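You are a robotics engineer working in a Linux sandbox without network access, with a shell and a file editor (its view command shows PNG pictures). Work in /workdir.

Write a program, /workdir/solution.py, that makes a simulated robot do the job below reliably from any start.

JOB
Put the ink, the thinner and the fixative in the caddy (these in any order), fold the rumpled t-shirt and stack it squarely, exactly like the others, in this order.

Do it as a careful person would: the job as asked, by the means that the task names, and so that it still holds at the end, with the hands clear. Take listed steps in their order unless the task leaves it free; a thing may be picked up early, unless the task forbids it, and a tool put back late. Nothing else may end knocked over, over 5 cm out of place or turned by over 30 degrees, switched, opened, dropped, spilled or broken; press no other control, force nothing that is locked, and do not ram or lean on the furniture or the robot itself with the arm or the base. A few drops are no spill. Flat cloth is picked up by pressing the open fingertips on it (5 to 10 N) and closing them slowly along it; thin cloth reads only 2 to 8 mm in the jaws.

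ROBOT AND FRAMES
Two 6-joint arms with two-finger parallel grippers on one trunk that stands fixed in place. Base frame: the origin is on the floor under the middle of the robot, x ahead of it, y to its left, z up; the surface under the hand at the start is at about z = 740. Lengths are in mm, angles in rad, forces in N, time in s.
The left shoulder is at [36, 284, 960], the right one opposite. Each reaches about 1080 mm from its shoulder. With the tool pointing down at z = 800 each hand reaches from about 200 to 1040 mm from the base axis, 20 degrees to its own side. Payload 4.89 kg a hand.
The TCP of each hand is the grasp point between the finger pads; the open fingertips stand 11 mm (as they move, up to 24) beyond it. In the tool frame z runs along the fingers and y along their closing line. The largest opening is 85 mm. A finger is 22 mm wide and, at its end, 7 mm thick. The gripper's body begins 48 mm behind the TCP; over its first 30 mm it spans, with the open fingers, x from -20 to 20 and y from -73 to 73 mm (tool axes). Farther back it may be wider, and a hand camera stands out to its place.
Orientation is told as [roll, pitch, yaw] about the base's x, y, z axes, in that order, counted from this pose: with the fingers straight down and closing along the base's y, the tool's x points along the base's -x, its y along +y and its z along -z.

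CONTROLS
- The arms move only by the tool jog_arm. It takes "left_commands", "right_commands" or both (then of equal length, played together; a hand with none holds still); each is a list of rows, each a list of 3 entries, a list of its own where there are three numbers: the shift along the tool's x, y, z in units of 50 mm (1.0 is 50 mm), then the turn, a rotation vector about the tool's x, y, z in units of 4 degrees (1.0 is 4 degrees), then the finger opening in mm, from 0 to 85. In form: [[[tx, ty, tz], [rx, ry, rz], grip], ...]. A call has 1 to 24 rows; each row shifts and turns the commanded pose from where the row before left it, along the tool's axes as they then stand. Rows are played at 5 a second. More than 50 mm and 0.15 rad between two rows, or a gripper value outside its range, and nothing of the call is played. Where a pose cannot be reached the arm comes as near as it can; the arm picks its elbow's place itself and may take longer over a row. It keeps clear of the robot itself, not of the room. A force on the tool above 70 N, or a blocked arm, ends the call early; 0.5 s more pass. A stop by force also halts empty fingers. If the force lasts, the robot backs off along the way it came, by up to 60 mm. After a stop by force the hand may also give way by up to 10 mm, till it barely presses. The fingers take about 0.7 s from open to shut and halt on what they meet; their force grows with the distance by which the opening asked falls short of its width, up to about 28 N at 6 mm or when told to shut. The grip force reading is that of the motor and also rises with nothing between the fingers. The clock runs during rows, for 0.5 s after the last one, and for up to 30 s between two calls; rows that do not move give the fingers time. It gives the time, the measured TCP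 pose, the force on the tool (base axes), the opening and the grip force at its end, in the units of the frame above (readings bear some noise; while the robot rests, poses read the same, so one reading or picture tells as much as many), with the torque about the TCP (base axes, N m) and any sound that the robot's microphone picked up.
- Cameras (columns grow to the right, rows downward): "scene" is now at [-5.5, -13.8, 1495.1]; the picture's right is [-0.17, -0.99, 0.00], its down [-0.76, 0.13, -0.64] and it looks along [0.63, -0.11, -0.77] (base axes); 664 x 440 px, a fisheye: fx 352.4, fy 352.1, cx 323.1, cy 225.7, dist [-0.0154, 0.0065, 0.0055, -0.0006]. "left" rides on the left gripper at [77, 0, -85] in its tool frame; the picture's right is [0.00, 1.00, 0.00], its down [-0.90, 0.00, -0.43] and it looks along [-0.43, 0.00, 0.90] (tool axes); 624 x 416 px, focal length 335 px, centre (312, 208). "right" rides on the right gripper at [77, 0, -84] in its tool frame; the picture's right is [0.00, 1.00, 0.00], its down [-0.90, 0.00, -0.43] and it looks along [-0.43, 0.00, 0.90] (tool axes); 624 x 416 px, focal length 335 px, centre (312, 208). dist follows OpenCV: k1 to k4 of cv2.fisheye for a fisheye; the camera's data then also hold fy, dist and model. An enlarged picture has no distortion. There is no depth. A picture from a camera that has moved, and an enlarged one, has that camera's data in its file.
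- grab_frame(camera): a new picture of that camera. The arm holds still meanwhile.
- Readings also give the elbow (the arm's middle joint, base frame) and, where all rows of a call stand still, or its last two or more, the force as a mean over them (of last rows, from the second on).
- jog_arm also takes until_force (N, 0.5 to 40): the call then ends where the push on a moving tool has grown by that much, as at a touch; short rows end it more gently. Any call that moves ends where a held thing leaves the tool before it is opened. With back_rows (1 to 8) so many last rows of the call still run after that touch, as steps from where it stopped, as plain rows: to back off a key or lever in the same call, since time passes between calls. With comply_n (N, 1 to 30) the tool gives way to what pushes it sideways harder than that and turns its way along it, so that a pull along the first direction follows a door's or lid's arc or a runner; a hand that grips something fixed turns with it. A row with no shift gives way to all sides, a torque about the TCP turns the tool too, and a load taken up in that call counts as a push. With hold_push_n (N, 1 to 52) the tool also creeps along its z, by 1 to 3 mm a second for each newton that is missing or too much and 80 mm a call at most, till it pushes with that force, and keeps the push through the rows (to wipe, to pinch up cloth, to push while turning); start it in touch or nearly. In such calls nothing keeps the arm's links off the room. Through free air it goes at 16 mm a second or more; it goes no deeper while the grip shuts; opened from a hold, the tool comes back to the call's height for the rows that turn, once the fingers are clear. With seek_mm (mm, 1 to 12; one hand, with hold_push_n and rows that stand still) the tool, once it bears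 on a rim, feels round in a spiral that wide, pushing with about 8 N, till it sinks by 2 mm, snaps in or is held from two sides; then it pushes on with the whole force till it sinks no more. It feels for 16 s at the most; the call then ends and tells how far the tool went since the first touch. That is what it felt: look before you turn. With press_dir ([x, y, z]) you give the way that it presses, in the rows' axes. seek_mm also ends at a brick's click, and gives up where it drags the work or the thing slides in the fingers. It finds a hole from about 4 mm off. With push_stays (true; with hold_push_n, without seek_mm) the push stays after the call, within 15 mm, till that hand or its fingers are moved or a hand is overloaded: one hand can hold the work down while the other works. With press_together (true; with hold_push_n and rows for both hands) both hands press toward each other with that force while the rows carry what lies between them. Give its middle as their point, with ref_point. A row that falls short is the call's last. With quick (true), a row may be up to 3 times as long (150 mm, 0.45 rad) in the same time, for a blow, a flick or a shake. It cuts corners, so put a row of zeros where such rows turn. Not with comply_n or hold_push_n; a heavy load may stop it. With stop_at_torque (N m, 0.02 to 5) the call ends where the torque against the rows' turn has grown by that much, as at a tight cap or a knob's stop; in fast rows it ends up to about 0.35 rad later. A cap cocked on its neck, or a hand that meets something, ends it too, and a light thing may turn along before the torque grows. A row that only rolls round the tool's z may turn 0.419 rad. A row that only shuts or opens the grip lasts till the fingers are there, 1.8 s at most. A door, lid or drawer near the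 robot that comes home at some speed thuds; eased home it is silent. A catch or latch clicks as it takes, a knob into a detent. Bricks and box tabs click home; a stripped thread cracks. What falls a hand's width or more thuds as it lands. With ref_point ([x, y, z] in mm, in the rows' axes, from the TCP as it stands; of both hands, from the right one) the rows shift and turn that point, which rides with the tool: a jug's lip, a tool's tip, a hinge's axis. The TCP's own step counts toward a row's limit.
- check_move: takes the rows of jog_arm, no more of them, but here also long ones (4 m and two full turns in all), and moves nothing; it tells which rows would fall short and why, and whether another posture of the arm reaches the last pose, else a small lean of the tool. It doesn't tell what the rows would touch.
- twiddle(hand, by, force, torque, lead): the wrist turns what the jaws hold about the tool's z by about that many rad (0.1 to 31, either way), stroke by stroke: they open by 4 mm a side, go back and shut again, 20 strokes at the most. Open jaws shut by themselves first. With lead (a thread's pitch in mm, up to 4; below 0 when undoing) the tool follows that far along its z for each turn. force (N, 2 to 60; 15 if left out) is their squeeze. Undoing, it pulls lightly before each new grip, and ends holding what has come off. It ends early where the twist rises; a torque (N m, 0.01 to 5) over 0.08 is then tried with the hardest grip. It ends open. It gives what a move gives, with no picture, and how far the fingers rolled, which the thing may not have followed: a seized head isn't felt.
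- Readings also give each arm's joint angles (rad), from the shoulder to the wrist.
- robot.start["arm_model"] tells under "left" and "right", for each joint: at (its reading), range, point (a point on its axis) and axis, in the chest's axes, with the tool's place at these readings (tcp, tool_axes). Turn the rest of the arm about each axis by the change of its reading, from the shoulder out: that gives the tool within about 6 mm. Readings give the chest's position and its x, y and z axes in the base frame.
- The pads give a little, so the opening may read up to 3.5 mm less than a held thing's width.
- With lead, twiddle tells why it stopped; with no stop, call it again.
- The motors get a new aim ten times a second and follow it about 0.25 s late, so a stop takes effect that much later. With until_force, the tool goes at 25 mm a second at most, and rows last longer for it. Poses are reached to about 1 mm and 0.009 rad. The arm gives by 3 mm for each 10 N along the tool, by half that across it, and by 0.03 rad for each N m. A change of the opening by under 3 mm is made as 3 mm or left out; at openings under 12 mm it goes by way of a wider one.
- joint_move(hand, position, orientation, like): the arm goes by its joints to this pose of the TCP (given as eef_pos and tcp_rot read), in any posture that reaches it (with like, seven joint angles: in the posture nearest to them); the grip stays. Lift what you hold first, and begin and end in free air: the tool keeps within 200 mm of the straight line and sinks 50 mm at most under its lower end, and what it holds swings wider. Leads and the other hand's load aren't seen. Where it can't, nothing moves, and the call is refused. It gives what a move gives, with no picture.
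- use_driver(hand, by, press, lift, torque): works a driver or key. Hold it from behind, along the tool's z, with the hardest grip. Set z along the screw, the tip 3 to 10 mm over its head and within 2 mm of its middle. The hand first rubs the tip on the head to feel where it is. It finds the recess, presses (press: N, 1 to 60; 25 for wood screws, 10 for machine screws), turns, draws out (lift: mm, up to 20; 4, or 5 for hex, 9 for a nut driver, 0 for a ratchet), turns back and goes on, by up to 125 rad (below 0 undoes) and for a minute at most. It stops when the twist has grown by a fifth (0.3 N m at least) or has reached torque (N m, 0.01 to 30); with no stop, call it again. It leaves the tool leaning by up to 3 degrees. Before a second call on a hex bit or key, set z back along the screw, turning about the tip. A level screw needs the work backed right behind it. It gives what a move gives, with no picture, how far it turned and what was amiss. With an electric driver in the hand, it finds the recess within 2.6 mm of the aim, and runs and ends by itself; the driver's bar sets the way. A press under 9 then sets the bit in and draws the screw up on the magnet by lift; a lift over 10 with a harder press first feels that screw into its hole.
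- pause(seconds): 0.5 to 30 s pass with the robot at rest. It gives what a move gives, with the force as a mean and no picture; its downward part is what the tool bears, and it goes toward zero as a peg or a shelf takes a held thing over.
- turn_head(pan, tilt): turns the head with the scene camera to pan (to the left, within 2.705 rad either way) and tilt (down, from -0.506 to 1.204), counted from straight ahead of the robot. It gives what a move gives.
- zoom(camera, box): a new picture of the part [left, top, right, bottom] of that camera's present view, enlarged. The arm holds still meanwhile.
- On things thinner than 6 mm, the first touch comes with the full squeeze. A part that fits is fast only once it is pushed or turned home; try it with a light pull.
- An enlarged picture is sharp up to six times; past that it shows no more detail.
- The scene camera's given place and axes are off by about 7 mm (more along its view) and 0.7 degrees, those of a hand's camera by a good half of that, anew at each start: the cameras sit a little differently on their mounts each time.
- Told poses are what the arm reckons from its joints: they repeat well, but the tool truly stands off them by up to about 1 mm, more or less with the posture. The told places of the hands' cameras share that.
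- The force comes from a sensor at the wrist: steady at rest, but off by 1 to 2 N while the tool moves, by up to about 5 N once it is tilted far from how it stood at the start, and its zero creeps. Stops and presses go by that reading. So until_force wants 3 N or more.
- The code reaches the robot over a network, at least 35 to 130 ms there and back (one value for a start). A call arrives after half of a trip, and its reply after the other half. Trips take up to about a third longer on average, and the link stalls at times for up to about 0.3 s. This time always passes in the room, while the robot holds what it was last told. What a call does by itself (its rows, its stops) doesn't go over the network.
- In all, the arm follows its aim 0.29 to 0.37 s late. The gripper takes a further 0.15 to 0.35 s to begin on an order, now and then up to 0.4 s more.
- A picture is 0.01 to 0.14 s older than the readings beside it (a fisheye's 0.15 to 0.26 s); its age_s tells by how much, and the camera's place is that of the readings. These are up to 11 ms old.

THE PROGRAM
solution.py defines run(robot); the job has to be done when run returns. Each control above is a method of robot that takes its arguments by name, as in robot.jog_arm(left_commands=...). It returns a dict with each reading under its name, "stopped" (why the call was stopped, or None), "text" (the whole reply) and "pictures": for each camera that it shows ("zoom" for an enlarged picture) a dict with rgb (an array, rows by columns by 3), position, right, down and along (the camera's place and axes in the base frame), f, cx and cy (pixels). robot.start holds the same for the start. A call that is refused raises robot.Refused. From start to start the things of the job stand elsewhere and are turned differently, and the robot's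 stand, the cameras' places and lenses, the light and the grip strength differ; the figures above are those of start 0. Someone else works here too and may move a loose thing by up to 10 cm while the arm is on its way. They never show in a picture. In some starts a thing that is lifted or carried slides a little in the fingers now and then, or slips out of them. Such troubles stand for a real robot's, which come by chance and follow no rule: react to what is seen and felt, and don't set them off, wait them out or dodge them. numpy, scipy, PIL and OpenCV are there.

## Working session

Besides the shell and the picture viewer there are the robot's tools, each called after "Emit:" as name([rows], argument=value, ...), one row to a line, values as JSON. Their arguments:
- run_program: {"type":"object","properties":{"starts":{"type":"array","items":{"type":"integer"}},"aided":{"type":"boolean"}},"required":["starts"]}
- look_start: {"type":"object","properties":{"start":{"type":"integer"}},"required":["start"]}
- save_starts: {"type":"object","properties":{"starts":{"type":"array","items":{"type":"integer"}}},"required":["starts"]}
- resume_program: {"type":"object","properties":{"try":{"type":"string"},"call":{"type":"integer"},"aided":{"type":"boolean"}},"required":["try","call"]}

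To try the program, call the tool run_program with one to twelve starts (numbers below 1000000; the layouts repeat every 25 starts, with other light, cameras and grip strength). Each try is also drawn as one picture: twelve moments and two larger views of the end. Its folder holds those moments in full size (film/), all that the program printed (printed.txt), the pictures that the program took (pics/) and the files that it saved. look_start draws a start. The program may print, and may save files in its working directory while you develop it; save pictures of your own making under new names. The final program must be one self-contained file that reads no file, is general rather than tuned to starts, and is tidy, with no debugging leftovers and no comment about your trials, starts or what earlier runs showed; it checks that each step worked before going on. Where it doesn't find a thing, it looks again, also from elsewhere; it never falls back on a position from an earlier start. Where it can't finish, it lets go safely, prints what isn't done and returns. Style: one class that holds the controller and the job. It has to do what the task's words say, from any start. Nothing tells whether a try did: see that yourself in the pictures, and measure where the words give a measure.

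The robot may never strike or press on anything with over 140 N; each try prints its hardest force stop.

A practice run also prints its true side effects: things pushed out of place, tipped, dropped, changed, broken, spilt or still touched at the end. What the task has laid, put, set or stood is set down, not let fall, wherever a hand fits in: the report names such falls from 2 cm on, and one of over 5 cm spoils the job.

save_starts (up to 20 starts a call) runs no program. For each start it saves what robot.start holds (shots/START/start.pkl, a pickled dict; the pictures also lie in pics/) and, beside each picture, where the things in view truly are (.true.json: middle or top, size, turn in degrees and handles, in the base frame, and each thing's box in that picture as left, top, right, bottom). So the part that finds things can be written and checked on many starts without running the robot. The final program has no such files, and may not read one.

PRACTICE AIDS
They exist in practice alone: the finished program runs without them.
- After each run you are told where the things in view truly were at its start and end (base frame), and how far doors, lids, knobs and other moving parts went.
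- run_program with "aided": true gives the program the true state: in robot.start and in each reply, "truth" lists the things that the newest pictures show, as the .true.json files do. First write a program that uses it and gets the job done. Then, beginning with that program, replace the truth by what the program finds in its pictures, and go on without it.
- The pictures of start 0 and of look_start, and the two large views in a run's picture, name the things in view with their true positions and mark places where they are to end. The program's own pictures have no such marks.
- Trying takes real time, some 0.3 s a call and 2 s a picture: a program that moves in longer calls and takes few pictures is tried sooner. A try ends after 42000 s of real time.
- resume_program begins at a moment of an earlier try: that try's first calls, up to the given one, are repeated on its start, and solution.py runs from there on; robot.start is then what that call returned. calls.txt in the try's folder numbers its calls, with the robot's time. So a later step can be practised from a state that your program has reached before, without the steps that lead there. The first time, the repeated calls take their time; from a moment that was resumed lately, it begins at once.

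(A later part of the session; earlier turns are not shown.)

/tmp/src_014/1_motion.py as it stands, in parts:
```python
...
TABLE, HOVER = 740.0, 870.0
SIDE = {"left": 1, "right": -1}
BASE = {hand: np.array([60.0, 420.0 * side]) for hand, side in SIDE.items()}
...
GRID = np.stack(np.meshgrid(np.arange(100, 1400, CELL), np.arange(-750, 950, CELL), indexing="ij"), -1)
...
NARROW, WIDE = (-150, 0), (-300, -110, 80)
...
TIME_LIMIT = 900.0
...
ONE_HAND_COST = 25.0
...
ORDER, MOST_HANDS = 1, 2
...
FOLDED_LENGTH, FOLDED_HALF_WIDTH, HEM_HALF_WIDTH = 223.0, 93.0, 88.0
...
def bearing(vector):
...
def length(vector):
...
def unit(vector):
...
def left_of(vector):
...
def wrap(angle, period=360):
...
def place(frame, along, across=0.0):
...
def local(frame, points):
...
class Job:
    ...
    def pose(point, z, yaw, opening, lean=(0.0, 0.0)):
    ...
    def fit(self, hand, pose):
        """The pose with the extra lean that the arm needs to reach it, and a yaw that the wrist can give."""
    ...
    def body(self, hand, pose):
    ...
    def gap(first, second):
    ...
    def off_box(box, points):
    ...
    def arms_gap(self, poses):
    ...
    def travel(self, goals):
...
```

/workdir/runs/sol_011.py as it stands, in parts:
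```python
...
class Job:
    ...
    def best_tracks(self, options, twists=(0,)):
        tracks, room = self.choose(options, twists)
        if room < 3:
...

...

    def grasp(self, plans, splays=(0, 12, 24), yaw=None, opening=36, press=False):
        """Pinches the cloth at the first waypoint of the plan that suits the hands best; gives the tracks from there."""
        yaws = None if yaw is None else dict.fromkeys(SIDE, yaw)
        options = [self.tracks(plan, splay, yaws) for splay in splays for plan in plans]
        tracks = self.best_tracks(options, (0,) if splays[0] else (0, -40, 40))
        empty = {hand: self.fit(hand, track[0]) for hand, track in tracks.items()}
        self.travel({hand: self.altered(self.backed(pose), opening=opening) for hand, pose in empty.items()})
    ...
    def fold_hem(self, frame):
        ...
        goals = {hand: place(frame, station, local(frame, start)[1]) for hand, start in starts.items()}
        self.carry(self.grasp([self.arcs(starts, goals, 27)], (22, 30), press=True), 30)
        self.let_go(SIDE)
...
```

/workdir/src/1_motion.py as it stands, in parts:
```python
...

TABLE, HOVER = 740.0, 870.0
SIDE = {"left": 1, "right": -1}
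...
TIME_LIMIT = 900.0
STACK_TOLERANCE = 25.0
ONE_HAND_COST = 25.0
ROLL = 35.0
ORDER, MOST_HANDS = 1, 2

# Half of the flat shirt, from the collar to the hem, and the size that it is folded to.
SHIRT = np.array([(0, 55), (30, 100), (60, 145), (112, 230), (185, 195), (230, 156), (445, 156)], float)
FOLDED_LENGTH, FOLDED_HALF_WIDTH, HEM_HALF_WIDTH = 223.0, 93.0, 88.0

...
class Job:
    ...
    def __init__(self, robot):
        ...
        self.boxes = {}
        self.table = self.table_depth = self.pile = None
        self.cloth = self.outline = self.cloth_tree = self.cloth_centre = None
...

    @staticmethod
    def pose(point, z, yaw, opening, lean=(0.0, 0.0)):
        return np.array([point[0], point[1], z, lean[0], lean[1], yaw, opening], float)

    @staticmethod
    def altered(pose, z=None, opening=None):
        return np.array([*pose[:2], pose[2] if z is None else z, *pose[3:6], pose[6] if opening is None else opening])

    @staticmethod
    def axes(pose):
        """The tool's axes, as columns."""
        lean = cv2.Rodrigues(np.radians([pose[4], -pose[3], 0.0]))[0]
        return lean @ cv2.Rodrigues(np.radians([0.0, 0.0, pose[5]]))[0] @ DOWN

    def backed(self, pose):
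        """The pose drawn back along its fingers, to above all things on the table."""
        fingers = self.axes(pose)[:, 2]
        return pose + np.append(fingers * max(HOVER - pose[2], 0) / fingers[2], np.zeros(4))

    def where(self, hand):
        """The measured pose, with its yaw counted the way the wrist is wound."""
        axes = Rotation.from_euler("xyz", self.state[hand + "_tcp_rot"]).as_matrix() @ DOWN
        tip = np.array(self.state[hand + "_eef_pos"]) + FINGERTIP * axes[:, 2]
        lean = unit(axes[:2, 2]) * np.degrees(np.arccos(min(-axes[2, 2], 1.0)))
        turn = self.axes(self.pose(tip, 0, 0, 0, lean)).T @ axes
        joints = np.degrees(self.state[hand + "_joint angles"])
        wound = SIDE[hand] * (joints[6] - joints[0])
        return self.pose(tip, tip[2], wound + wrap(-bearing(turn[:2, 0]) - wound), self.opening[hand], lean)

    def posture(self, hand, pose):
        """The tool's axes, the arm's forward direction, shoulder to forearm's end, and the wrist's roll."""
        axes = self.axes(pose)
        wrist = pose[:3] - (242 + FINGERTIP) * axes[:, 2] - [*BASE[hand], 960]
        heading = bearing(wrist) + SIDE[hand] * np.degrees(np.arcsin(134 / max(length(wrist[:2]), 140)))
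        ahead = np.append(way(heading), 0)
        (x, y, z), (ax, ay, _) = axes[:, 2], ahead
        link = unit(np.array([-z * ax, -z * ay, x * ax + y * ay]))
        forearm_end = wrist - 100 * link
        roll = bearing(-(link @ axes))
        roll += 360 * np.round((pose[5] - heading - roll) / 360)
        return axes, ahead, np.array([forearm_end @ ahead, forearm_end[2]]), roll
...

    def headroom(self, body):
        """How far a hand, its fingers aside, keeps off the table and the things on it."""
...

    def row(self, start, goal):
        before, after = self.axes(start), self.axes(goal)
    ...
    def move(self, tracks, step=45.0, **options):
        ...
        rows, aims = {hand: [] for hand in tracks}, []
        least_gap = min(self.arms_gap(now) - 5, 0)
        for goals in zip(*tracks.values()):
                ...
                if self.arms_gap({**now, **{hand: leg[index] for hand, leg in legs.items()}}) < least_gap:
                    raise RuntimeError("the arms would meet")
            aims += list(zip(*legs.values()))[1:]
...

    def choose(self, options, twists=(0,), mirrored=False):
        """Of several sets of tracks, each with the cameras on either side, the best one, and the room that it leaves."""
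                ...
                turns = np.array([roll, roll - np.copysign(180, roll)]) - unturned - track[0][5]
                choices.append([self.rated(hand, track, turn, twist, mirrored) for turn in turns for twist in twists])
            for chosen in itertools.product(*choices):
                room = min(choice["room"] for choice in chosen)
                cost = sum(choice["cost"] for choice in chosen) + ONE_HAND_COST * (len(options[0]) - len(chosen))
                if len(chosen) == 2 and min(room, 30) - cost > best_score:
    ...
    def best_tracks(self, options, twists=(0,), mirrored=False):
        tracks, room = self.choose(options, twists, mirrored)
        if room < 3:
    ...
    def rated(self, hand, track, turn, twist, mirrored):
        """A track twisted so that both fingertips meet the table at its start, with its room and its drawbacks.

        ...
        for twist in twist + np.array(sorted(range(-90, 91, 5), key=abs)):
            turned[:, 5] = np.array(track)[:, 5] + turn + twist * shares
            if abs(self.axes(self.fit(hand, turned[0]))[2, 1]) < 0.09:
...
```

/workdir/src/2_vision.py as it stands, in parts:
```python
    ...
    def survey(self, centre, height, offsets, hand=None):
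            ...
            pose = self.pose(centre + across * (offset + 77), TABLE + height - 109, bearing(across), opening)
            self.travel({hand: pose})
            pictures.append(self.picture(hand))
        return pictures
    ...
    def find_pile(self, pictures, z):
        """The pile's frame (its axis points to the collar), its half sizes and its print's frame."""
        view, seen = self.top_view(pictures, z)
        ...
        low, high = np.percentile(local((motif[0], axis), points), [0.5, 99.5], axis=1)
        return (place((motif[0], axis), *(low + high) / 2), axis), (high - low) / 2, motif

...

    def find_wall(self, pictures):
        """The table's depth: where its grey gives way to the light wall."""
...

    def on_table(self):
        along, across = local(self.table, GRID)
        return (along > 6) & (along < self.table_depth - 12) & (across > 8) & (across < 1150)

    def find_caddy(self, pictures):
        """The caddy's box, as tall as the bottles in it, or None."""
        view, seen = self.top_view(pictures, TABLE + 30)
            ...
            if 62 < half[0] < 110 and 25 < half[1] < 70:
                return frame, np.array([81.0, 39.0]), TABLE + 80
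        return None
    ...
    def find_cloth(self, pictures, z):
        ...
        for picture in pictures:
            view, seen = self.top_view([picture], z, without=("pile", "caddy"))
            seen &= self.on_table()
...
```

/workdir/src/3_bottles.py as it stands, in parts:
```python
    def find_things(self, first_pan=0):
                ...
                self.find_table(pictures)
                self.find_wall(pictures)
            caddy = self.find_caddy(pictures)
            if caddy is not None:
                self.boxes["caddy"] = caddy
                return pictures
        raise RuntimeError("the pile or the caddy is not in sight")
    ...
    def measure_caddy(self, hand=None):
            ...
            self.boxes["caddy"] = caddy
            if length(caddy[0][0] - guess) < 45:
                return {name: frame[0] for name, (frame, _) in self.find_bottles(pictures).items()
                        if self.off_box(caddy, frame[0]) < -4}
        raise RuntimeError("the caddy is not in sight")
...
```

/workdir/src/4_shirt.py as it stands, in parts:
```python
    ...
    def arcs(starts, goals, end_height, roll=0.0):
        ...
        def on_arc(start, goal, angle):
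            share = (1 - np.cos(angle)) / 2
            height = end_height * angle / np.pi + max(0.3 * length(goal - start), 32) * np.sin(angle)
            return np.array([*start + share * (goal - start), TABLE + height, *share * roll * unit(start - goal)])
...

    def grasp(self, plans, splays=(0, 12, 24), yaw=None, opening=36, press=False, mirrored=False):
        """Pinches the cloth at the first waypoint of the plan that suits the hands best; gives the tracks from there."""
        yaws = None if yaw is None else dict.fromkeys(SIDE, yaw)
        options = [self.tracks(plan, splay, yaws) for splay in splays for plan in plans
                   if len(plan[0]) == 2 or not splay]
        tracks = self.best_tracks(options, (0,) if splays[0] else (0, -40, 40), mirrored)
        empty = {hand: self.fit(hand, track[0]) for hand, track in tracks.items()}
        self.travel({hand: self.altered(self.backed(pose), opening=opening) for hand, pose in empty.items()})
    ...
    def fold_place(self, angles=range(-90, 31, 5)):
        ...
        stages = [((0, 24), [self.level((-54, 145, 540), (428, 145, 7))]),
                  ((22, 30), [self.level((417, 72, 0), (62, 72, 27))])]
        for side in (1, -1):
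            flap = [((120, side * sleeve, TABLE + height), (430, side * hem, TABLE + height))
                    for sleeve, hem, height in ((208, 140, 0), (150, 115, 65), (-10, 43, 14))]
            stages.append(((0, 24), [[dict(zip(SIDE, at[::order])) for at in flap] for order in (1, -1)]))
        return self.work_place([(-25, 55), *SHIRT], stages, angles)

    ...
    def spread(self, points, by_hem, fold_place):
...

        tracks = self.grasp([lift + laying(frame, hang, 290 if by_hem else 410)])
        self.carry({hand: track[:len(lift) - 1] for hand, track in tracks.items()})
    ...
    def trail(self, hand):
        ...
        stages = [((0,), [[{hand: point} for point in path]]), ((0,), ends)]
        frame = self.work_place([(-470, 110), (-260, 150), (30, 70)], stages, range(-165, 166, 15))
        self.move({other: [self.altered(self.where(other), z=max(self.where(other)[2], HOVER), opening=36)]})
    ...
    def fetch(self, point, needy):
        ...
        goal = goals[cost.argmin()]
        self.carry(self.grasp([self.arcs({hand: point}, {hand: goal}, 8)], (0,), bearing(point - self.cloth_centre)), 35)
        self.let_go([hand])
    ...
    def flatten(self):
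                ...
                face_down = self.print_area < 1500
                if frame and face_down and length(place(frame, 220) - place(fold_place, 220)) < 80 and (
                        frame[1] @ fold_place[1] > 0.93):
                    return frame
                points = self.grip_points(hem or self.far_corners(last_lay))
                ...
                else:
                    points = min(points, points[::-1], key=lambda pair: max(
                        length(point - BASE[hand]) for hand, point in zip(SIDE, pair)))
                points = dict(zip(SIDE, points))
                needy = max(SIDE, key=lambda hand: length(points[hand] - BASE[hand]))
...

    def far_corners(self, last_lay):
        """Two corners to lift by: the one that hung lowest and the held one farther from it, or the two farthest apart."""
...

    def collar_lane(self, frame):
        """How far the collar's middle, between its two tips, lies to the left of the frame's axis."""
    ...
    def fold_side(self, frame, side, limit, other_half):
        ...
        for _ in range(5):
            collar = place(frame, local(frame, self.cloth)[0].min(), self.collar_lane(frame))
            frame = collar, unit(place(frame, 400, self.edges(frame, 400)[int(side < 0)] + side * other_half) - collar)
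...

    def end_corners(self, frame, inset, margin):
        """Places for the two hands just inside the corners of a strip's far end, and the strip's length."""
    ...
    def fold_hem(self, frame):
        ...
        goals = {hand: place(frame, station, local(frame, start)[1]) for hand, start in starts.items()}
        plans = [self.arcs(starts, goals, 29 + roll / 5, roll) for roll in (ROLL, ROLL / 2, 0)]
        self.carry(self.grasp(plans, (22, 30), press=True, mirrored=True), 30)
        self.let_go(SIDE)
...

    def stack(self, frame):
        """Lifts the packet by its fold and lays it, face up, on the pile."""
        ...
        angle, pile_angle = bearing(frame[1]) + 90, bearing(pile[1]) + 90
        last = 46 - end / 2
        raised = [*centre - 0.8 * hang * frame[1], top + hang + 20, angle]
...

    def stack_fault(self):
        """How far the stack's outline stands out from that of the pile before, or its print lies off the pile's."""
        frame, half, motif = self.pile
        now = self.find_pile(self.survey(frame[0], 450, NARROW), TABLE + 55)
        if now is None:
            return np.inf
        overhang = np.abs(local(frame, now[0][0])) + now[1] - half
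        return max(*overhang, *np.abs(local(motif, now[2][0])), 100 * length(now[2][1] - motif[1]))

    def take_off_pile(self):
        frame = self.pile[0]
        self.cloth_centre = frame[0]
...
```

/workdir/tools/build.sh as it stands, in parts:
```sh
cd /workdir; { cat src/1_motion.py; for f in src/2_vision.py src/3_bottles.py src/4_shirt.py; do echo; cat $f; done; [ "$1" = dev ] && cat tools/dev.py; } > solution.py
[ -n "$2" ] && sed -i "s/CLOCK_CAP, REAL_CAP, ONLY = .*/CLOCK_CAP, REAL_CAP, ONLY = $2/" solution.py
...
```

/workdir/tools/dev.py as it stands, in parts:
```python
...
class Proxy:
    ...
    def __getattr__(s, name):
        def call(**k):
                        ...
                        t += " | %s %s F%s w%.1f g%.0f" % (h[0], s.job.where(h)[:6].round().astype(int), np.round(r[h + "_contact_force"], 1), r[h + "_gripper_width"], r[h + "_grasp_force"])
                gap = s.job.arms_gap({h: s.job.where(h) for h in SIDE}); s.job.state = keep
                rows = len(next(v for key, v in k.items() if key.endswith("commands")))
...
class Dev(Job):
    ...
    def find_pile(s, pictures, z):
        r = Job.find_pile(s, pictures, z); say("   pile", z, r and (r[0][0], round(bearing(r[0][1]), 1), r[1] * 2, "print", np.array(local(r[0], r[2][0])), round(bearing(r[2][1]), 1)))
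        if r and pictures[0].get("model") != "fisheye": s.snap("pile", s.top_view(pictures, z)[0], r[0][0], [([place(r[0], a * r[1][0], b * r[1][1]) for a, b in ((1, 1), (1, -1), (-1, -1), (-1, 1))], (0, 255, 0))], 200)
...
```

```bash
cd /workdir && python3 - <<'E'
import re
def sub(f,a,b,n=1):
    s=open(f).read(); assert s.count(a)>=1,(f,a); assert n==0 or s.count(a)==n,(f,a,s.count(a)); open(f,'w').write(s.replace(a,b))
def cut(f,a,b,new):
    s=open(f).read(); i=s.index(a); k=s.index(b,i); open(f,'w').write(s[:i]+new+s[k:])
M,V,B,S=['src/%s.py'%n for n in ('1_motion','2_vision','3_bottles','4_shirt')]
# ---- motion
sub(M,"TABLE, HOVER = 740.0, 870.0","TABLE, TABLE_DEPTH, HOVER = 740.0, 797.0, 870.0")
sub(M,"STACK_TOLERANCE = 25.0\nONE_HAND_COST = 25.0\nROLL = 35.0\nORDER, MOST_HANDS = 1, 2\n","ROLLS = (35, 18, 0)\n")
sub(M,"= 223.0, 93.0, 88.0","= 221.0, 91.0, 82.0")
sub(M,"self.table = self.table_depth = self.pile = None","self.table = self.pile = None")
cut(M,"    def headroom(self, body):","    def row(self",'''    def wall_room(self, body):
        """How far an arm keeps off the wall behind the table."""
        return TABLE_DEPTH - (local(self.table, body[:, :2])[0] + body[:, 3]).max() if self.table else np.inf

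    def headroom(self, body):
        """How far an arm, its fingers aside, keeps off the wall, the table and the things on it."""
        balls = body[:-10]
        room = balls[:, 2] - TABLE
        for box in self.boxes.values():
            room = np.minimum(room, np.hypot(np.maximum(self.off_box(box, balls[:, :2]), 0),
                                             np.maximum(balls[:, 2] - box[2], 0)))
        return min((room - balls[:, 3]).min(), self.wall_room(body))

    def clearance(self, poses):
        """How far the arms keep off each other and off the wall."""
        bodies = [self.body(hand, poses[hand]) for hand in SIDE]
        return min(self.gap(*bodies), *map(self.wall_room, bodies))

''')
sub(M,"self.arms_gap(","self.clearance(",0)
sub(M,'raise RuntimeError("the arms would meet")','raise RuntimeError("an arm would meet the other or the wall")')
sub(M,"twists=(0,), mirrored=False","twists=(0,)",2)
sub(M,"twist, mirrored)","twist)",2)
sub(M,"self.choose(options, twists, mirrored)","self.choose(options, twists)")
sub(M," + ONE_HAND_COST * (len(options[0]) - len(chosen))","")
cut(M,'        """A track twisted so','        for twist in twist','''        """A track twisted so that both fingertips meet the table at its start, with its room and its drawbacks."""
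        turned = np.array(track)
''')
sub(M,"+ turn + twist * shares","+ turn + twist")
# ---- vision
cut(V,"    def find_wall(","    def on_table","")
sub(V,"self.table_depth - 12","TABLE_DEPTH - 20")
sub(V,"""            self.travel({hand: pose})
""","""            pose[:2] -= max(50 - self.wall_room(self.body(hand, self.fit(hand, pose))), 0) * self.table[1]
            self.travel({hand: pose})
""")
sub(V,"return frame, np.array([81.0, 39.0]), TABLE + 80","""return {"caddy": (frame, np.array([81.0, 39.0]), TABLE + 40),
                        "bottles": (frame, np.array([74.0, 22.0]), TABLE + 80)}""")
sub(V,'''"""The caddy's box, as tall as the bottles in it, or None."""''','''"""The boxes of the caddy and of the row of bottles that it is to hold, or None."""''')
sub(V,'without=("pile", "caddy"))','without=self.boxes)')
sub(V,"its half sizes and its print's frame.","its half sizes and the points that it covers.")
sub(V,"(high - low) / 2, motif","(high - low) / 2, points")
sub(B,"                self.find_wall(pictures)\n","")
sub(B,'self.boxes["caddy"] = caddy\n','self.boxes.update(caddy)\n',2)
sub(B,"if length(caddy[0][0] - guess) < 45:",'if length(self.boxes["caddy"][0][0] - guess) < 45:')
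sub(B,"self.off_box(caddy, frame[0])",'self.off_box(self.boxes["caddy"], frame[0])')
# ---- shirt
sub(S,"self.table_depth","TABLE_DEPTH")
sub(S,", press=False, mirrored=False):",", press=False):")
cut(S,"        options = [self.tracks(plan, splay, yaws) for splay in splays","        empty = {hand: self.fit",'''        options = [self.tracks(plan, splay, yaws) for splay in splays for plan in plans]
        tracks = self.best_tracks(options, (0,) if splays[0] else (0, -40, 40))
''')
sub(S,"def grasp(self, plans, splays=(0, 12, 24), yaw","def grasp(self, plans, splays=(0,), yaw")
sub(S,"laying(frame, hang, 290 if by_hem else 410)])","laying(frame, hang, 290 if by_hem else 410)], (0, 12, 24))")
sub(S,"8)], (0,), bearing(point - self.cloth_centre)), 35)","8)], yaw=bearing(point - self.cloth_centre)), 35)")
cut(S,"        for side in (1, -1):\n            flap","        return self.work_place([(-25",'''        for side, (along, start, goal) in itertools.product((1, -1), ((120, 208, -10), (430, 140, 43))):
            flap = (along, side * start, TABLE), (along, side * goal, TABLE + 20)
            stages.append(((0,), [[{hand: point} for point in flap] for hand in SIDE]))
''')
sub(S,"self.level((417, 72, 0), (62, 72, 27))","self.level((417, 62, 0), (62, 62, 27))")
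sub(S,"stages, range(-165, 166, 15))","stages, [*range(-135, -44, 15), *range(45, 136, 15)])")
sub(S,"""                if frame and face_down and length(place(frame, 220) - place(fold_place, 220)) < 80 and (
                        frame[1] @ fold_place[1] > 0.93):
""","""                if last_lay and frame and face_down and frame[1] @ fold_place[1] > 0.93 and (
                        length(place(frame, 220) - place(fold_place, 220)) < 80):
""")
sub(S,"""                    points = min(points, points[::-1], key=lambda pair: max(
                        length(point - BASE[hand]) for hand, point in zip(SIDE, pair)))
""","""                    points = sorted((points, points[::-1]), key=self.awkwardness)[failures]
""")
sub(S,"    def far_corners(self",'''    def awkwardness(self, points):
        """How badly a pair of points suits the left and the right hand."""
        leans = [self.lean_needed(hand, point, TABLE) for hand, point in zip(SIDE, points)]
        return sum(leans) + 0.3 * (points[1][1] - points[0][1])

    def far_corners(self''')
cut(S,"    def collar_lane(self","    def end_corners",'''    @staticmethod
    def collar_lane(frame, points):
        """How far the collar's middle, between its two tips, lies to the left of a frame that starts at the collar."""
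        along, across = local(frame, points)
        lanes = np.arange(-90, 91, 2.0)
        rim = np.array([along[np.abs(across - lane) < 2].min(initial=along.min() + 45) for lane in lanes])
        tips = np.minimum(rim[:-10] + rim[10:] - 2 * rim[5:-5], 12)
        return lanes[29:-29][ndimage.gaussian_filter1d(tips[:-48] + tips[48:], 1.5).argmax()]

    def demand(self, errors, limit, complaint):
        """Raises if an error passes the limit, which widens as time runs short."""
        if np.abs(errors).max() > limit * np.interp(self.state["clock"] / TIME_LIMIT, (0.4, 0.8), (1, 1.6)):
            raise RuntimeError(complaint)

    def fold_flap(self, frame, side, part, crease, other_half):
        """Folds the hem's corner or the sleeve on one side in; gives the frame in which the shirt then lies.

        The crease is to be this far from the middle, and at the hem the other edge is other_half from it.
        """
        for attempt in range(4):
            collar = place(frame, local(frame, self.cloth)[0].min(), self.collar_lane(frame, self.cloth))
            frame = collar, unit(place(frame, 400, self.edges(frame, 400)[int(side < 0)] + side * other_half) - collar)
            along, across = local(frame, self.cloth)
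            across = across * side
            if part == "hem":
                region, scores = along > 385, across + along
            else:
                region, scores = along < 260, across - 0.35 * np.abs(along - 125)
            if across[region].max() < crease + 40:
                return frame
            if attempt < 3:
                start = self.grip_point(scores - 1000 * ~region, left_of(frame[1]))
                station, offset = local(frame, start)
                slack = 18 if part == "hem" else np.interp(side * offset, (160, 210), (-6, 12))
                goal = place(frame, station, side * (2 * crease + slack) - offset)
                tracks = self.grasp([self.arcs({hand: start}, {hand: goal}, 16, roll) for roll in ROLLS for hand in SIDE],
                                    yaw=bearing(frame[1]))
                self.carry(tracks, 30, needs_all=False)
                self.let_go(tracks)
                self.look_at_shirt(place(frame, 220), height=10)
        raise RuntimeError(f"the {part} doesn't stay folded")

    def fold_sides(self, frame):
        """Folds the flat shirt to a strip; gives the strip's frame."""
        side = -1 if length(place(frame, 220, -150)) < length(place(frame, 220, 150)) else 1
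        crease, other_half = FOLDED_HALF_WIDTH, np.ptp(self.edges(frame, 400)) / 2
        for side in (side, -side):
            frame = self.fold_flap(frame, side, "hem", HEM_HALF_WIDTH, other_half)
            frame = self.fold_flap(frame, side, "sleeve", crease, other_half)
            excess = side * self.edges(frame, 120)[int(side > 0)] - FOLDED_HALF_WIDTH
            crease, other_half = FOLDED_HALF_WIDTH - np.clip(0.4 * excess, -6, 6), HEM_HALF_WIDTH
        frame = self.centred(frame, 90, 50)
        widths = np.array([np.ptp(self.edges(frame, station)) for station in (90, 150, 220)])
        self.demand(widths - 2 * FOLDED_HALF_WIDTH - 3, 24, "the strip is not as wide as the pile")
        self.demand(local(frame, self.cloth)[1], FOLDED_HALF_WIDTH + 24, "the sides aren't folded straight")
        lane = self.collar_lane(frame, self.cloth)
        self.demand(lane, 18, "the collar is off the middle")
        return place(frame, 0, lane / 2), frame[1]

''')
cut(S,"        plans = [self.arcs(starts, goals, 29","    def stack(self",'''        self.carry(self.grasp([self.arcs(starts, goals, 29, roll) for roll in ROLLS], (22, 30), press=True), 30)
        self.let_go(SIDE)
        self.look_at_shirt(place(frame, 115), NARROW, height=16)
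        along = local(frame, self.cloth)[0]
        axis = unit(place(frame, along.max() - 35, self.edges(frame, along.max() - 35).mean()) - frame[0])
        frame = frame[0] + along.min() * axis, axis
        self.demand(np.ptp(along) - FOLDED_LENGTH - 3, 22, "the packet is not as long as the pile")
        self.demand(local(frame, self.cloth)[1], FOLDED_HALF_WIDTH + 27, "the hem isn't folded straight")
        return frame

''')
sub(S,"height = end_height * angle / np.pi +","height = (end_height + roll / 5) * angle / np.pi +")
sub(S,"last = 46 - end / 2","last = 38 - end / 2")
sub(S,"press=True, mirrored=True)","press=True)")
cut(S,"    def stack_fault(self","    def take_off_pile",'''    def stack_fault(self):
        """How far the stack's edges stand out from those of the pile before, or its collar lies off the middle."""
        frame, half, _ = self.pile
        now = self.find_pile(self.survey(frame[0], 450, NARROW), TABLE + 58)
        if now is None:
            return np.inf
        overhang = np.abs(local(frame, now[0][0])) + now[1] - half
        lane = self.collar_lane((frame[0], -frame[1]), now[2])
        return max(*overhang, *2 * (now[1] - half) - 6, abs(lane), 100 * length(now[0][1] - frame[1]))

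''')
sub(M,"ROLLS = (35, 18, 0)\n","STACK_TOLERANCE = 24.0\nROLLS = (35, 18, 0)\n")
E
sed -i 's/ j.find_wall(p); j.boxes\[.caddy.\]=j.find_caddy(p);/ j.boxes.update(j.find_caddy(p));/; s/if c: j.boxes\[.caddy.\]=c/if c: j.boxes.update(c)/' tools/vt.py
sed -i 's/s.job.arms_gap/s.job.clearance/; s/, "print", np.array(local(r\[0\], r\[2\]\[0\])), round(bearing(r\[2\]\[1\]), 1))/)/; s/^VARIANTS = .*/VARIANTS = {}/' tools/dev.py
cat > tools/fault.py <<'E'
"""fault.py PRE starts : the final check's parts"""
import sys,ast; exec(open('/workdir/tools/vt.py').read())
pre=sys.argv[1]
for st in sys.argv[2:]:
    run=f'{pre}_start{st}'; j,T=setup(run); L=looks(run,'pile'); j.pile=j.find_pile([getpic(j,f) for f in L[-2][1]],777); P=[getpic(j,f) for f in L[-1][1]]; fr,half,pts=j.pile; now=j.find_pile(P,798)
    c=np.array(local(fr,now[0][0])); e=np.array([c+now[1]-half,-c+now[1]-half]).T.ravel(); j.survey=lambda *a:P
    print(st,'edges far near left right',e.round(),'size',(2*(now[1]-half)).round(),'turn %.1f'%wrap(bearing(now[0][1])-bearing(fr[1])),'collar lane pile %.0f now %.0f'%(-j.collar_lane((fr[0],-fr[1]),pts),-j.collar_lane((fr[0],-fr[1]),now[2])),'fault %.0f'%j.stack_fault())
E
python3 tools/fault.py 014 100 101 105 106 107 110 111 113 122; grep -n "arms_gap\|table_depth\|find_wall\|caddy" tools/sim.py tools/maps.py
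```

```text
100 edges far near left right [13. -6.  2.  2.] size [7. 5.] turn 2.7 collar lane pile -6 now -32 fault 32
101 edges far near left right [10.  5. 10. -0.] size [14. 10.] turn 1.8 collar lane pile 2 now 12 fault 12
105 edges far near left right [ 6. -3. 11. 19.] size [ 3. 30.] turn 0.5 collar lane pile -4 now 14 fault 24
106 edges far near left right [ 5. -3. 15.  3.] size [ 3. 19.] turn 4.6 collar lane pile -2 now -12 fault 15
107 edges far near left right [14. -3. 14.  6.] size [11. 20.] turn -3.6 collar lane pile -4 now 8 fault 14
110 edges far near left right [14. -5. 10.  9.] size [ 9. 20.] turn -2.6 collar lane pile -6 now -10 fault 14
111 edges far near left right [-7. 11.  9.  8.] size [ 4. 17.] turn 6.3 collar lane pile -2 now -2 fault 11
113 edges far near left right [21. -4.  5.  9.] size [17. 14.] turn -2.0 collar lane pile -0 now 4 fault 21
122 edges far near left right [18. -7. 10.  3.] size [11. 13.] turn 2.0 collar lane pile -2 now 6 fault 18
tools/sim.py:23:        s.pile=(np.array(p['centre'][:2],float),way(p['yaw']+90)); s.cad=(np.array(T['caddy']['centre'][:2]),way(T['caddy']['yaw']))
tools/maps.py:5:    f=F(i); j=Job(f); j.table=f.tab; j.table_depth=800; j.boxes={'pile':(f.pile,np.array([114,99.]),785),'caddy':(f.cad,np.array([81,39.]),820)}
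tools/maps.py:18:    for P,c in ((boxpts(j.boxes['pile']),(255,255,255)),(boxpts(j.boxes['caddy']),(80,120,255)),(f.cloth,(160,160,160))): cv2.fillPoly(im,[np.int32([px(p) for p in P])],c)
```

```bash
cd /workdir && cat > /tmp/c6.py <<'E'
import sys,ast; exec(open('/workdir/tools/vt.py').read())
TR={'014':dict(zip((100,101,105,106,107,110,111,113,122),(-3,7,-43,11,8,-6,1,-10,3))),'011':dict(zip((78,79,81,82,84,85,88,91,97),(-11,-36,5,38,-14,-2,-3,15,-14)))}
ims=[]
for pre in TR:
  for st in TR[pre]:
    run=f'{pre}_start{st}'; j,T=setup(run); L=looks(run,'pile'); j.pile=j.find_pile([getpic(j,f) for f in L[-2][1]],777); P=[getpic(j,f) for f in L[-1][1]]; fr=j.pile[0]; out=[]
    for Q,z in ((P,787),(P[:1],787)):
        view,seen=j.top_view(Q,z); value=cv2.GaussianBlur(view.max(2),(0,0),.6); d=length(GRID-fr[0]); cloth,around=(np.median(value[seen&(d>a)&(d<b)]) for a,b in ((60,85),(150,220)))
        m=ndimage.binary_fill_holes(seen&(d<175)&((value>.4*cloth+.6*around)|(d<90))); m=j.patches(m,0)[0]; out.append(-j.collar_lane((fr[0],-fr[1]),GRID[m]))
    mo=j.find_print(*j.top_view(P,805))
    print(st,TR[pre][st],np.round(out),'print %.0f'%local(fr,mo[0])[1])
E
python3 /tmp/c6.py
```

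```text
100 -3 [-32. -10.] print 1
101 7 [-32.  -0.] print 14
105 -43 [-6. -6.] print -23
106 11 [-4. -4.] print 7
107 8 [-4. 26.] print 14
110 -6 [-14. -12.] print -3
111 1 [ -6. -10.] print -7
113 -10 [  4. -10.] print -9
122 3 [-32. -32.] print 10
78 -11 [ -6. -12.] print -13
79 -36 [-6. -6.] print -15
81 5 [-2. -2.] print 14
82 38 [-4. -6.] print 26
84 -14 [-4. -4.] print -4
85 -2 [-0. -6.] print -0
88 -3 [4. 6.] print -1
91 15 [16. -6.] print 35
97 -14 [-32. -32.] print -15
```

```bash
cd /workdir && cat > /tmp/ed.py <<'E'
def sub(f,a,b,n=1):
    s=open(f).read(); assert s.count(a)>=1,(f,a); assert n==0 or s.count(a)==n,(f,a,s.count(a)); open(f,'w').write(s.replace(a,b))
def cut(f,a,b,new):
    s=open(f).read(); i=s.index(a); k=s.index(b,i); open(f,'w').write(s[:i]+new+s[k:])
M,V,B,S=['/workdir/src/%s.py'%n for n in ('1_motion','2_vision','3_bottles','4_shirt')]
E
python3 - <<'E'
exec(open('/tmp/ed.py').read())
sub(V,"its half sizes and the points that it covers.","its half sizes and the middle of its print.")
sub(V,"(high - low) / 2, points","(high - low) / 2, motif[0]")
sub(S,"    @staticmethod\n    def collar_lane(frame, points):","    def collar_lane(self, frame):")
sub(S,"along, across = local(frame, points)\n        lanes","along, across = local(frame, self.cloth)\n        lanes")
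sub(S,"self.collar_lane(frame, self.cloth)","self.collar_lane(frame)",2)
cut(S,"    def stack_fault(self","    def take_off_pile",'''    def stack_fault(self):
        """How far the stack's edges, its size, its turn or its print's middle are off those of the pile before."""
        frame, half, _ = self.pile
        now = self.find_pile(self.survey(frame[0], 450, NARROW), TABLE + 58)
        if now is None:
            return np.inf
        (centre, axis), growth, motif = now[0], now[1] - half, now[2]
        overhang = np.abs(local(frame, centre)) + growth
        return max(*overhang, *2 * growth - 4, 150 * length(axis - frame[1]), abs(local(frame, motif)[1]))

''')
E
sed -i "s/'collar lane pile %.0f now %.0f'%(.*now\[2\])),'fault/'print %.0f %.0f'%local(fr,now[2]),'fault/" tools/fault.py; python3 tools/fault.py 014 100 101 105 106 107 110 111 113 122;  python3 tools/fault.py 011 78 79 81 82 84 85 88 91 97
sed -i "s/j.table_depth=800; //; s/'caddy':(f.cad,np.array(\[81,39.\]),820)}/'caddy':(f.cad,np.array([81,39.]),780),'bottles':(f.cad,np.array([74,22.]),820)}/" tools/maps.py; cat tools/maps.py tools/mapsall.sh tools/simall.sh; cat tools/sim.py
```

```text
100 edges far near left right [13. -6.  2.  2.] size [7. 5.] turn 2.7 print -1 2 fault 13
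101 edges far near left right [10.  5. 10. -0.] size [14. 10.] turn 1.8 print -4 15 fault 15
105 edges far near left right [ 6. -3. 11. 19.] size [ 3. 30.] turn 0.5 print -8 -22 fault 26
106 edges far near left right [ 5. -3. 15.  3.] size [ 3. 19.] turn 4.6 print 0 8 fault 15
107 edges far near left right [14. -3. 14.  6.] size [11. 20.] turn -3.6 print 5 16 fault 16
110 edges far near left right [14. -5. 10.  9.] size [ 9. 20.] turn -2.6 print 6 -1 fault 16
111 edges far near left right [-7. 11.  9.  8.] size [ 4. 17.] turn 6.3 print -17 -5 fault 17
113 edges far near left right [21. -4.  5.  9.] size [17. 14.] turn -2.0 print 14 -10 fault 21
122 edges far near left right [18. -7. 10.  3.] size [11. 13.] turn 2.0 print 17 12 fault 18
78 edges far near left right [-3. 24.  1.  5.] size [21.  6.] turn 1.6 print -33 -11 fault 24
79 edges far near left right [ 1.  7.  4. 13.] size [ 8. 17.] turn -5.0 print -25 -13 fault 13
81 edges far near left right [ 0.  6. -6. -6.] size [  6. -12.] turn -2.4 print -19 15 fault 15
82 edges far near left right [-7. 28. 17.  6.] size [21. 22.] turn 2.4 print -47 27 fault 28
84 edges far near left right [ 3.  9.  4. -0.] size [12.  3.] turn -2.2 print -14 -4 fault 9
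85 edges far near left right [-12.  12.  12.  -9.] size [0. 4.] turn 5.6 print -20 -0 fault 15
88 edges far near left right [-2.  9.  3. -5.] size [ 7. -2.] turn -1.8 print -26 -1 fault 9
91 edges far near left right [ -9.  14.  16. -11.] size [5. 5.] turn -5.4 print -23 37 fault 37
97 edges far near left right [ 2. 14. 13. 13.] size [16. 27.] turn -3.4 print -8 -14 fault 23
import sys,pickle
src=open('/workdir/tools/sim.py').read().split('for i in [int(a)')[0]; exec(src)
ims=[]
for i in map(int,sys.argv[2:]):
    f=F(i); j=Job(f); j.table=f.tab; j.boxes={'pile':(f.pile,np.array([114,99.]),785),'caddy':(f.cad,np.array([81,39.]),780),'bottles':(f.cad,np.array([74,22.]),820)}
    log=[]; oc=j.choose
    def ch(o,*t):
        r=oc(o,*t); log.append(r); return r
    j.choose=ch; t0=time.process_time(); fp=j.fold_place(); n=len(log)//4; t1=time.process_time()
    def win(fr,n,along):
        best=min([log[k:k+n] for k in range(0,len(log),n)],key=lambda g:length((g[0][0]['left'][-1][:2]+g[0][0]['right'][-1][:2])/2-place(fr,along))+abs(wrap(bearing(g[0][0]['left'][-1][:2]-g[0][0]['right'][-1][:2])-90-bearing(fr[1]))))
        return ' '.join('%d/%d'%(r,max(length(j.fit(h,p)[3:5]) for h in t for p in t[h] if p[2]<900)) for t,r in best)
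    w=win(fp,4,428); room=j.room_at(put(fp,FLAT)).min(); log.clear(); sp=j.sleeves_place(); w2=win(sp,2,0)
    print(i,'fold',fp[0].round(),round(bearing(fp[1])),'n',n,round(t1-t0,1),'s',w,'tab',round(room),'| slv',sp[0].round(),round(bearing(sp[1])),len(log)//2,w2,round(j.room_at(put(sp,SLV)).min()),flush=True)
    im=np.zeros(GRID.shape[:2]+(3,),np.uint8); im[j.on_table()]=70
    for h,c in (('left',(255,120,120)),('right',(120,255,120))):
        for r in (760,960): cv2.circle(im,px(BASE[h]),int(r/CELL),c,1)
    for P,c in ((boxpts(j.boxes['pile']),(255,255,255)),(boxpts(j.boxes['caddy']),(80,120,255)),(f.cloth,(160,160,160))): cv2.fillPoly(im,[np.int32([px(p) for p in P])],c)
    cv2.polylines(im,[np.int32([px(p) for p in put(fp,FLAT)])],True,(255,255,0),3); cv2.polylines(im,[np.int32([px(p) for p in put(sp,SLV)])],True,(255,0,255),3)
    ims.append(crop(im,100,1250,-620,750,0.5,f'{i} {w} | {w2}'))
pickle.dump(ims,open(f'/tmp/maps{sys.argv[1]}.pkl','wb'))
export OMP_NUM_THREADS=1 OPENBLAS_NUM_THREADS=1; cd /workdir
python3 tools/maps.py A $(seq 0 12) > /tmp/mA.txt 2>&1 & python3 tools/maps.py B $(seq 13 24) > /tmp/mB.txt 2>&1; wait; cat /tmp/mA.txt /tmp/mB.txt
python3 -c "
exec(open('/workdir/tools/vt.py').read()); import pickle
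sheet('m',sum([pickle.load(open(f'/tmp/maps{k}.pkl','rb')) for k in 'AB'],[]),5)"
export OMP_NUM_THREADS=1 OPENBLAS_NUM_THREADS=1; cd /workdir
python3 tools/sim.py $(seq 0 12) > /tmp/simA.txt 2>&1 & python3 tools/sim.py $(seq 13 24) > /tmp/simB.txt 2>&1; wait; cat /tmp/simA.txt /tmp/simB.txt | sed 's/array//g' | cut -c1-260
"""fake robot: python3 tools/sim.py [-v] STARTS   (toy renderer and toy cloth; checks rows, reach, gaps, code paths)"""
import os,sys
exec(open('/workdir/tools/vt.py').read()); os.chdir('/tmp')
G={}; exec(open('/workdir/exp/base.py').read(),G); ik,rpy,links,gap=G['ik'],G['rpy'],G['links'],G['gap']
V='-v' in sys.argv
HEAP=np.array([(78,-100),(122,-23),(95,40),(40,85),(-30,80),(-100,82),(-85,35),(-110,-10),(-60,-70),(10,-75)],float)
SLV=np.array([(15,222),(-50,195),(-45,160),(-290,152),(-290,-152),(-65,-160),(-45,-225),(15,-215)],float)
FLAT=np.vstack([SHIRT,(SHIRT*[1,-1])[::-1]])
def put(frame,P): return np.array([place(frame,a,b) for a,b in P])
def clip(P,a,b,keep):
    n=left_of(unit(b-a)); n=n*np.sign((keep-a)@n); out=[]
    for p,q in zip(P,np.roll(P,-1,0)):
        u,v=(p-a)@n,(q-a)@n
        if u>=0: out.append(p)
        if u*v<0: out.append(p+(q-p)*u/(u-v))
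    return np.array(out)
class F:
    class Refused(Exception): pass
    def __init__(s,i):
        s.start=load(i); s.r={k:v for k,v in s.start.items() if k!='pictures'}; T=truth(i); s.n=0; s.head=(0,.9); s.pics=0; s.active=0
        p=T.get('folded white t-shirt') or dict(centre={6:[345,-70],14:[400,-170],16:[410,-240],22:[370,-60]}.get(i%25,[392,-210]),yaw=-90)
        if i%25==12: p=dict(centre=[370,-160],yaw=-90)
        s.pile=(np.array(p['centre'][:2],float),way(p['yaw']+90)); s.cad=(np.array(T['caddy']['centre'][:2]),way(T['caddy']['yaw']))
        ax=way(-45. if i%25 in(2,21,23) else 0.); s.tab=(s.pile[0]-145*ax-150*left_of(ax),ax); s.bot={n:np.array(T[n]['centre'][:2]) for n in BOTTLE_HUES}
        o=T['painted t-shirt']; c=np.array(o['centre'][:2]); s.cloth=put((c,unit(np.array(o['neck'][:2])-c)),HEAP); s.st='heap'; s.held={}; s.top=0; s.worst=999; s.lean=0; s.room=999
    def tip(s,h): return np.array(s.r[h+'_eef_pos'])+24*rpy(s.r[h+'_tcp_rot'])[:,2]
    def turn_head(s,pan,tilt): s.head=(pan,tilt); return dict(s.r,stopped=None)
    def grab_frame(s,camera):
        s.pics+=1
        if camera=='scene':
            p,t=s.head; al=np.array([np.cos(p)*np.cos(t),np.sin(p)*np.cos(t),-np.sin(t)]); ri=np.array([np.sin(p),-np.cos(p),0]); P=dict(position=np.array([-5,-14,1495.]),right=ri,along=al,down=np.cross(al,ri),f=300,cx=332,cy=220); im=np.full((440,664,3),170,np.uint8)
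        else:
            Rm=rpy(s.r[camera+'_tcp_rot']); P=dict(position=np.array(s.r[camera+'_eef_pos'])+Rm@[77,0,-85],right=Rm@[0,1,0],down=Rm@[-.902,0,-.432],along=Rm@[-.432,0,.902],f=335,cx=312,cy=208); im=np.full((416,624,3),170,np.uint8)
        def draw(pts,zs,col):
            Q=np.array([[*q,z] for z in zs for q in pts]); c,r,d=Job.project(P,Q)
            if d.min()<20: return
            uv=np.int32(np.stack([c,r],1)*8); cv2.fillPoly(im,[cv2.convexHull(uv) if len(zs)>1 else uv],col,cv2.LINE_AA,3)
        rect=lambda f,a0,a1,b0,b1:put(f,[(a0,b0),(a1,b0),(a1,b1),(a0,b1)])
        for a in range(-200,800,100):
            for b in range(-200,1600,100): draw(rect(s.tab,a-3,a+(103 if a<700 else 100),b-3,b+103),[740],(110,110,110) if a>=0 and b>=0 else (90,90,90))
        for b in range(0,1400,100): draw(rect(s.tab,-3,3,b,b+100),[740],(170,120,70))
        for a in range(0,800,100): draw(rect(s.tab,a,a+100,-3,3),[740],(170,120,70))
        if s.cloth is not None: draw(s.cloth,[746],(210,210,210))
        draw(rect(s.pile,-107,107,-91,91),[760,778],(215,215,215)); t=np.arange(0,181,15.)
        draw(put(s.pile,way(t-90)*56-[11,0]),[778],(240,110,130)); draw(put(s.pile,way(t+90)*52-[11,0]),[778],(60,110,220))
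        draw(rect(s.cad,-80,80,-37,37),[740,775],(20,80,120))
        for n,col in zip(BOTTLE_HUES,((200,25,85),(200,165,20),(20,65,190))):
            if n not in s.held.values(): draw(s.bot[n]+15*way(np.arange(0,360,20.)),[765,795],col); draw(s.bot[n]+9*way(np.arange(0,360,20.)),[795,814],(30,30,30))
        return {'pictures':{camera:dict(P,rgb=im)}}
    def jog_arm(s,**k):
        r=s.r=dict(s.r,stopped=None); s.n+=1; H=[h for h in SIDE if h+'_commands' in k]; n=len(k[H[0]+'_commands']); assert 0<n<=24 and all(len(k[h+'_commands'])==n for h in H); bad=set(); t0=r['clock']
        if 'until_force' in k and len(H)==2:
            k=dict(k,**{h+'_commands':[[np.array(t)/8,np.array(w)/8,g] for t,w,g in k[h+'_commands'] for _ in range(8)] for h in H}); n*=8
        for i in range(n):
            for h in H:
                t,w,g=k[h+'_commands'][i]; assert np.linalg.norm(t)<=1 and np.linalg.norm(w)*np.radians(4)<=.15 and 0<=g<=85,(t,w,g)
                Rm=rpy(r[h+'_tcp_rot']); p=np.array(r[h+'_eef_pos'])+Rm@np.array(t)*50; Rm=Rm@Rotation.from_rotvec(np.array(w)*np.radians(4)).as_matrix(); q,sp=ik(h,p,Rm)
                jump=abs(q[6]-r[h+'_joint angles'][6])
                if (sp<3 or abs(q[6])>3.03 or jump>1 or q[3]>2.85 or not .25<q[5]<2.9) and h not in bad: bad.add(h); print('   !! call',s.n,h,'reach',p,round(sp),q,s.st)
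                r[h+'_eef_pos']=p.round(1).tolist(); r[h+'_tcp_rot']=Rotation.from_matrix(Rm@DOWN).as_euler('xyz').round(3).tolist(); r[h+'_joint angles']=q.tolist()
                tp=s.tip(h)
                if tp[2]<760: s.lean=max(s.lean,np.degrees(np.arccos(min(1,-Rm[2,2]))))
                if g==0 and h not in s.held and r[h+'_gripper_width']>0:
                    b=[m for m in s.bot if length(s.bot[m]-tp[:2])<9 and tp[2]<790]
                    if b: s.held[h]=b[0]
                    elif tp[2]<765 and cv2.pointPolygonTest(np.float32(s.cloth),tuple(tp[:2]),True)>3: s.held[h]='cloth'; s.__dict__.setdefault('p0',{})[h]=tp[:2]; s.top=0
                r[h+'_gripper_width']=g if g or h not in s.held else 3. if s.held[h]=='cloth' else 29.6
                if h in s.held: s.top=max(s.top,tp[2])
            r['clock']=round(r['clock']+(.2 if 'until_force' not in k else max(.2,np.linalg.norm(t)*2)),1)
            rel={h:s.held.pop(h) for h in H if h in s.held and k[h+'_commands'][i][2]>0}
            if rel: s.release(rel)
            gg=gap(*[links(h,r[h+'_eef_pos'],rpy(r[h+'_tcp_rot'])) for h in SIDE])
            if gg<s.worst:
                import inspect; s.worst=gg; s.at=('/'.join(f.function for f in inspect.stack(0)[2:7][::-1]),i,n,[s.tip(h).round() for h in SIDE])
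            if 'until_force' in k and len(s.held)==2 and length(s.tip('left')-s.tip('right'))>(440 if s.st=='heap' else 310): r['stopped']='touch'; break
        r['clock']=round(r['clock']+.6+(1 if not any(np.any(x[0]) for h in H for x in k[h+'_commands']) else 0),1)
        if 'cloth' in s.held.values(): s.active+=r['clock']-t0
        return r
    def release(s,rel):
        e={h:s.tip(h)[:2] for h in rel}
        for h,m in rel.items():
            if m!='cloth': s.bot[m]=e[h]; return
        if V: print('   release',s.st,e,round(s.top),s.r['clock'])
        if len(e)==1 and s.st in('flat','folding'):
            h=next(iter(e)); m=(e[h]+s.p0[h])/2; ax=s.lay2[1]; s.ones=getattr(s,'ones',0)+1; a,b=local(s.lay2,m); sg=np.sign(b)
            P=np.vstack([np.linspace(p,q,12)[:-1] for p,q in zip(s.cloth,np.roll(s.cloth,-1,0))]) if len(s.cloth)<200 else s.cloth
            A,B=local(s.lay2,P); lim=abs(b)-10+0.3*np.maximum(np.abs(A-a)-130,0); s.cloth=place(s.lay2,A[:,None],(sg*np.minimum(sg*B,lim))[:,None]); s.st='folding'; return
        if len(e)==1:
            h=next(iter(e)); i=np.argmin(length(s.cloth-s.p0[h])); s.cloth[i]+=e[h]-s.p0[h]; return
        f=((e['left']+e['right'])/2,-left_of(unit(e['left']-e['right'])))
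        if s.st=='heap': s.st,s.cloth='sleeves',put(f,SLV); s.lay1=f
        elif s.st=='sleeves': s.st,s.cloth='flat',put(f,FLAT-[428,0]); s.collar=place(f,-410); s.lay2=f
        elif s.top>950: s.st,s.cloth='done',None; s.end=np.array(local(s.pile,f[0])),wrap(bearing(f[1])-bearing(s.pile[1]))
        else: s.cloth=clip(s.cloth,*[(e[h]+s.p0[h])/2+10*unit(e[h]-s.p0[h]) for h in SIDE],s.collar); s.st='folding'
class J(Job):
    def best_tracks(s,options,*A):
        try: t=super().best_tracks(options,*A)
        except RuntimeError:
            for o in options[:1+2*V]:
                B={h:[s.body(h,s.fit(h,p)) for p in o[h]] for h in o}; print('    gaps',[round(s.gap(a,b)) for a,b in zip(*B.values())] if len(o)==2 else '',[[round(s.headroom(b)) for b in B[h]] for h in o])
            if V: print(np.hstack([[s.fit(h,p)[:6] for p in options[0][h]] for h in o]).round())
            raise
        pass; B={h:[s.body(h,s.fit(h,p)) for p in t[h]] for h in t}
        room=min([s.headroom(b) for h in t for b in B[h]]+([s.gap(a,b) for a,b in zip(*B.values())] if len(t)==2 else [])); un=[round(max(abs(s.fit(h,p)[5]-p[5]) for p in t[h])) for h in t]
        if V or room<15 or max(un)>20: print('   plan',s.robot.st,'room',round(room),'unwound',un,{h:t[h][0].round() for h in t} if V else '')
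        return t
    def recover(s,e):
        import traceback; print('   ',e,[f.name for f in traceback.extract_tb(e.__traceback__)],s.robot.st); s.fails=getattr(s,'fails',0)+1
        if s.fails>0: raise TimeoutError()
        super().recover(e)
for i in [int(a) for a in sys.argv[1:] if a!='-v']:
    f=F(i); t0=time.process_time(); J(f).run(); g=lambda n:getattr(f,n,None)
    print(i,f.st,'ones',g('ones'),'calls',f.n,'pics',f.pics,'clock',f.r['clock'],'held',round(f.active),'gap',round(f.worst),'lean',round(f.lean),'cpu',round(time.process_time()-t0),'lay1',g('lay1') and (f.lay1[0].round(),round(bearing(f.lay1[1]))),'lay2',g('lay2') and (f.lay2[0].round(),round(bearing(f.lay2[1]))),'bot',[np.round(local(f.cad,b)[0]).item() for b in f.bot.values()],g('end') and f.end[0],flush=True)
    if f.worst<20: print('      worst',f.at)
```

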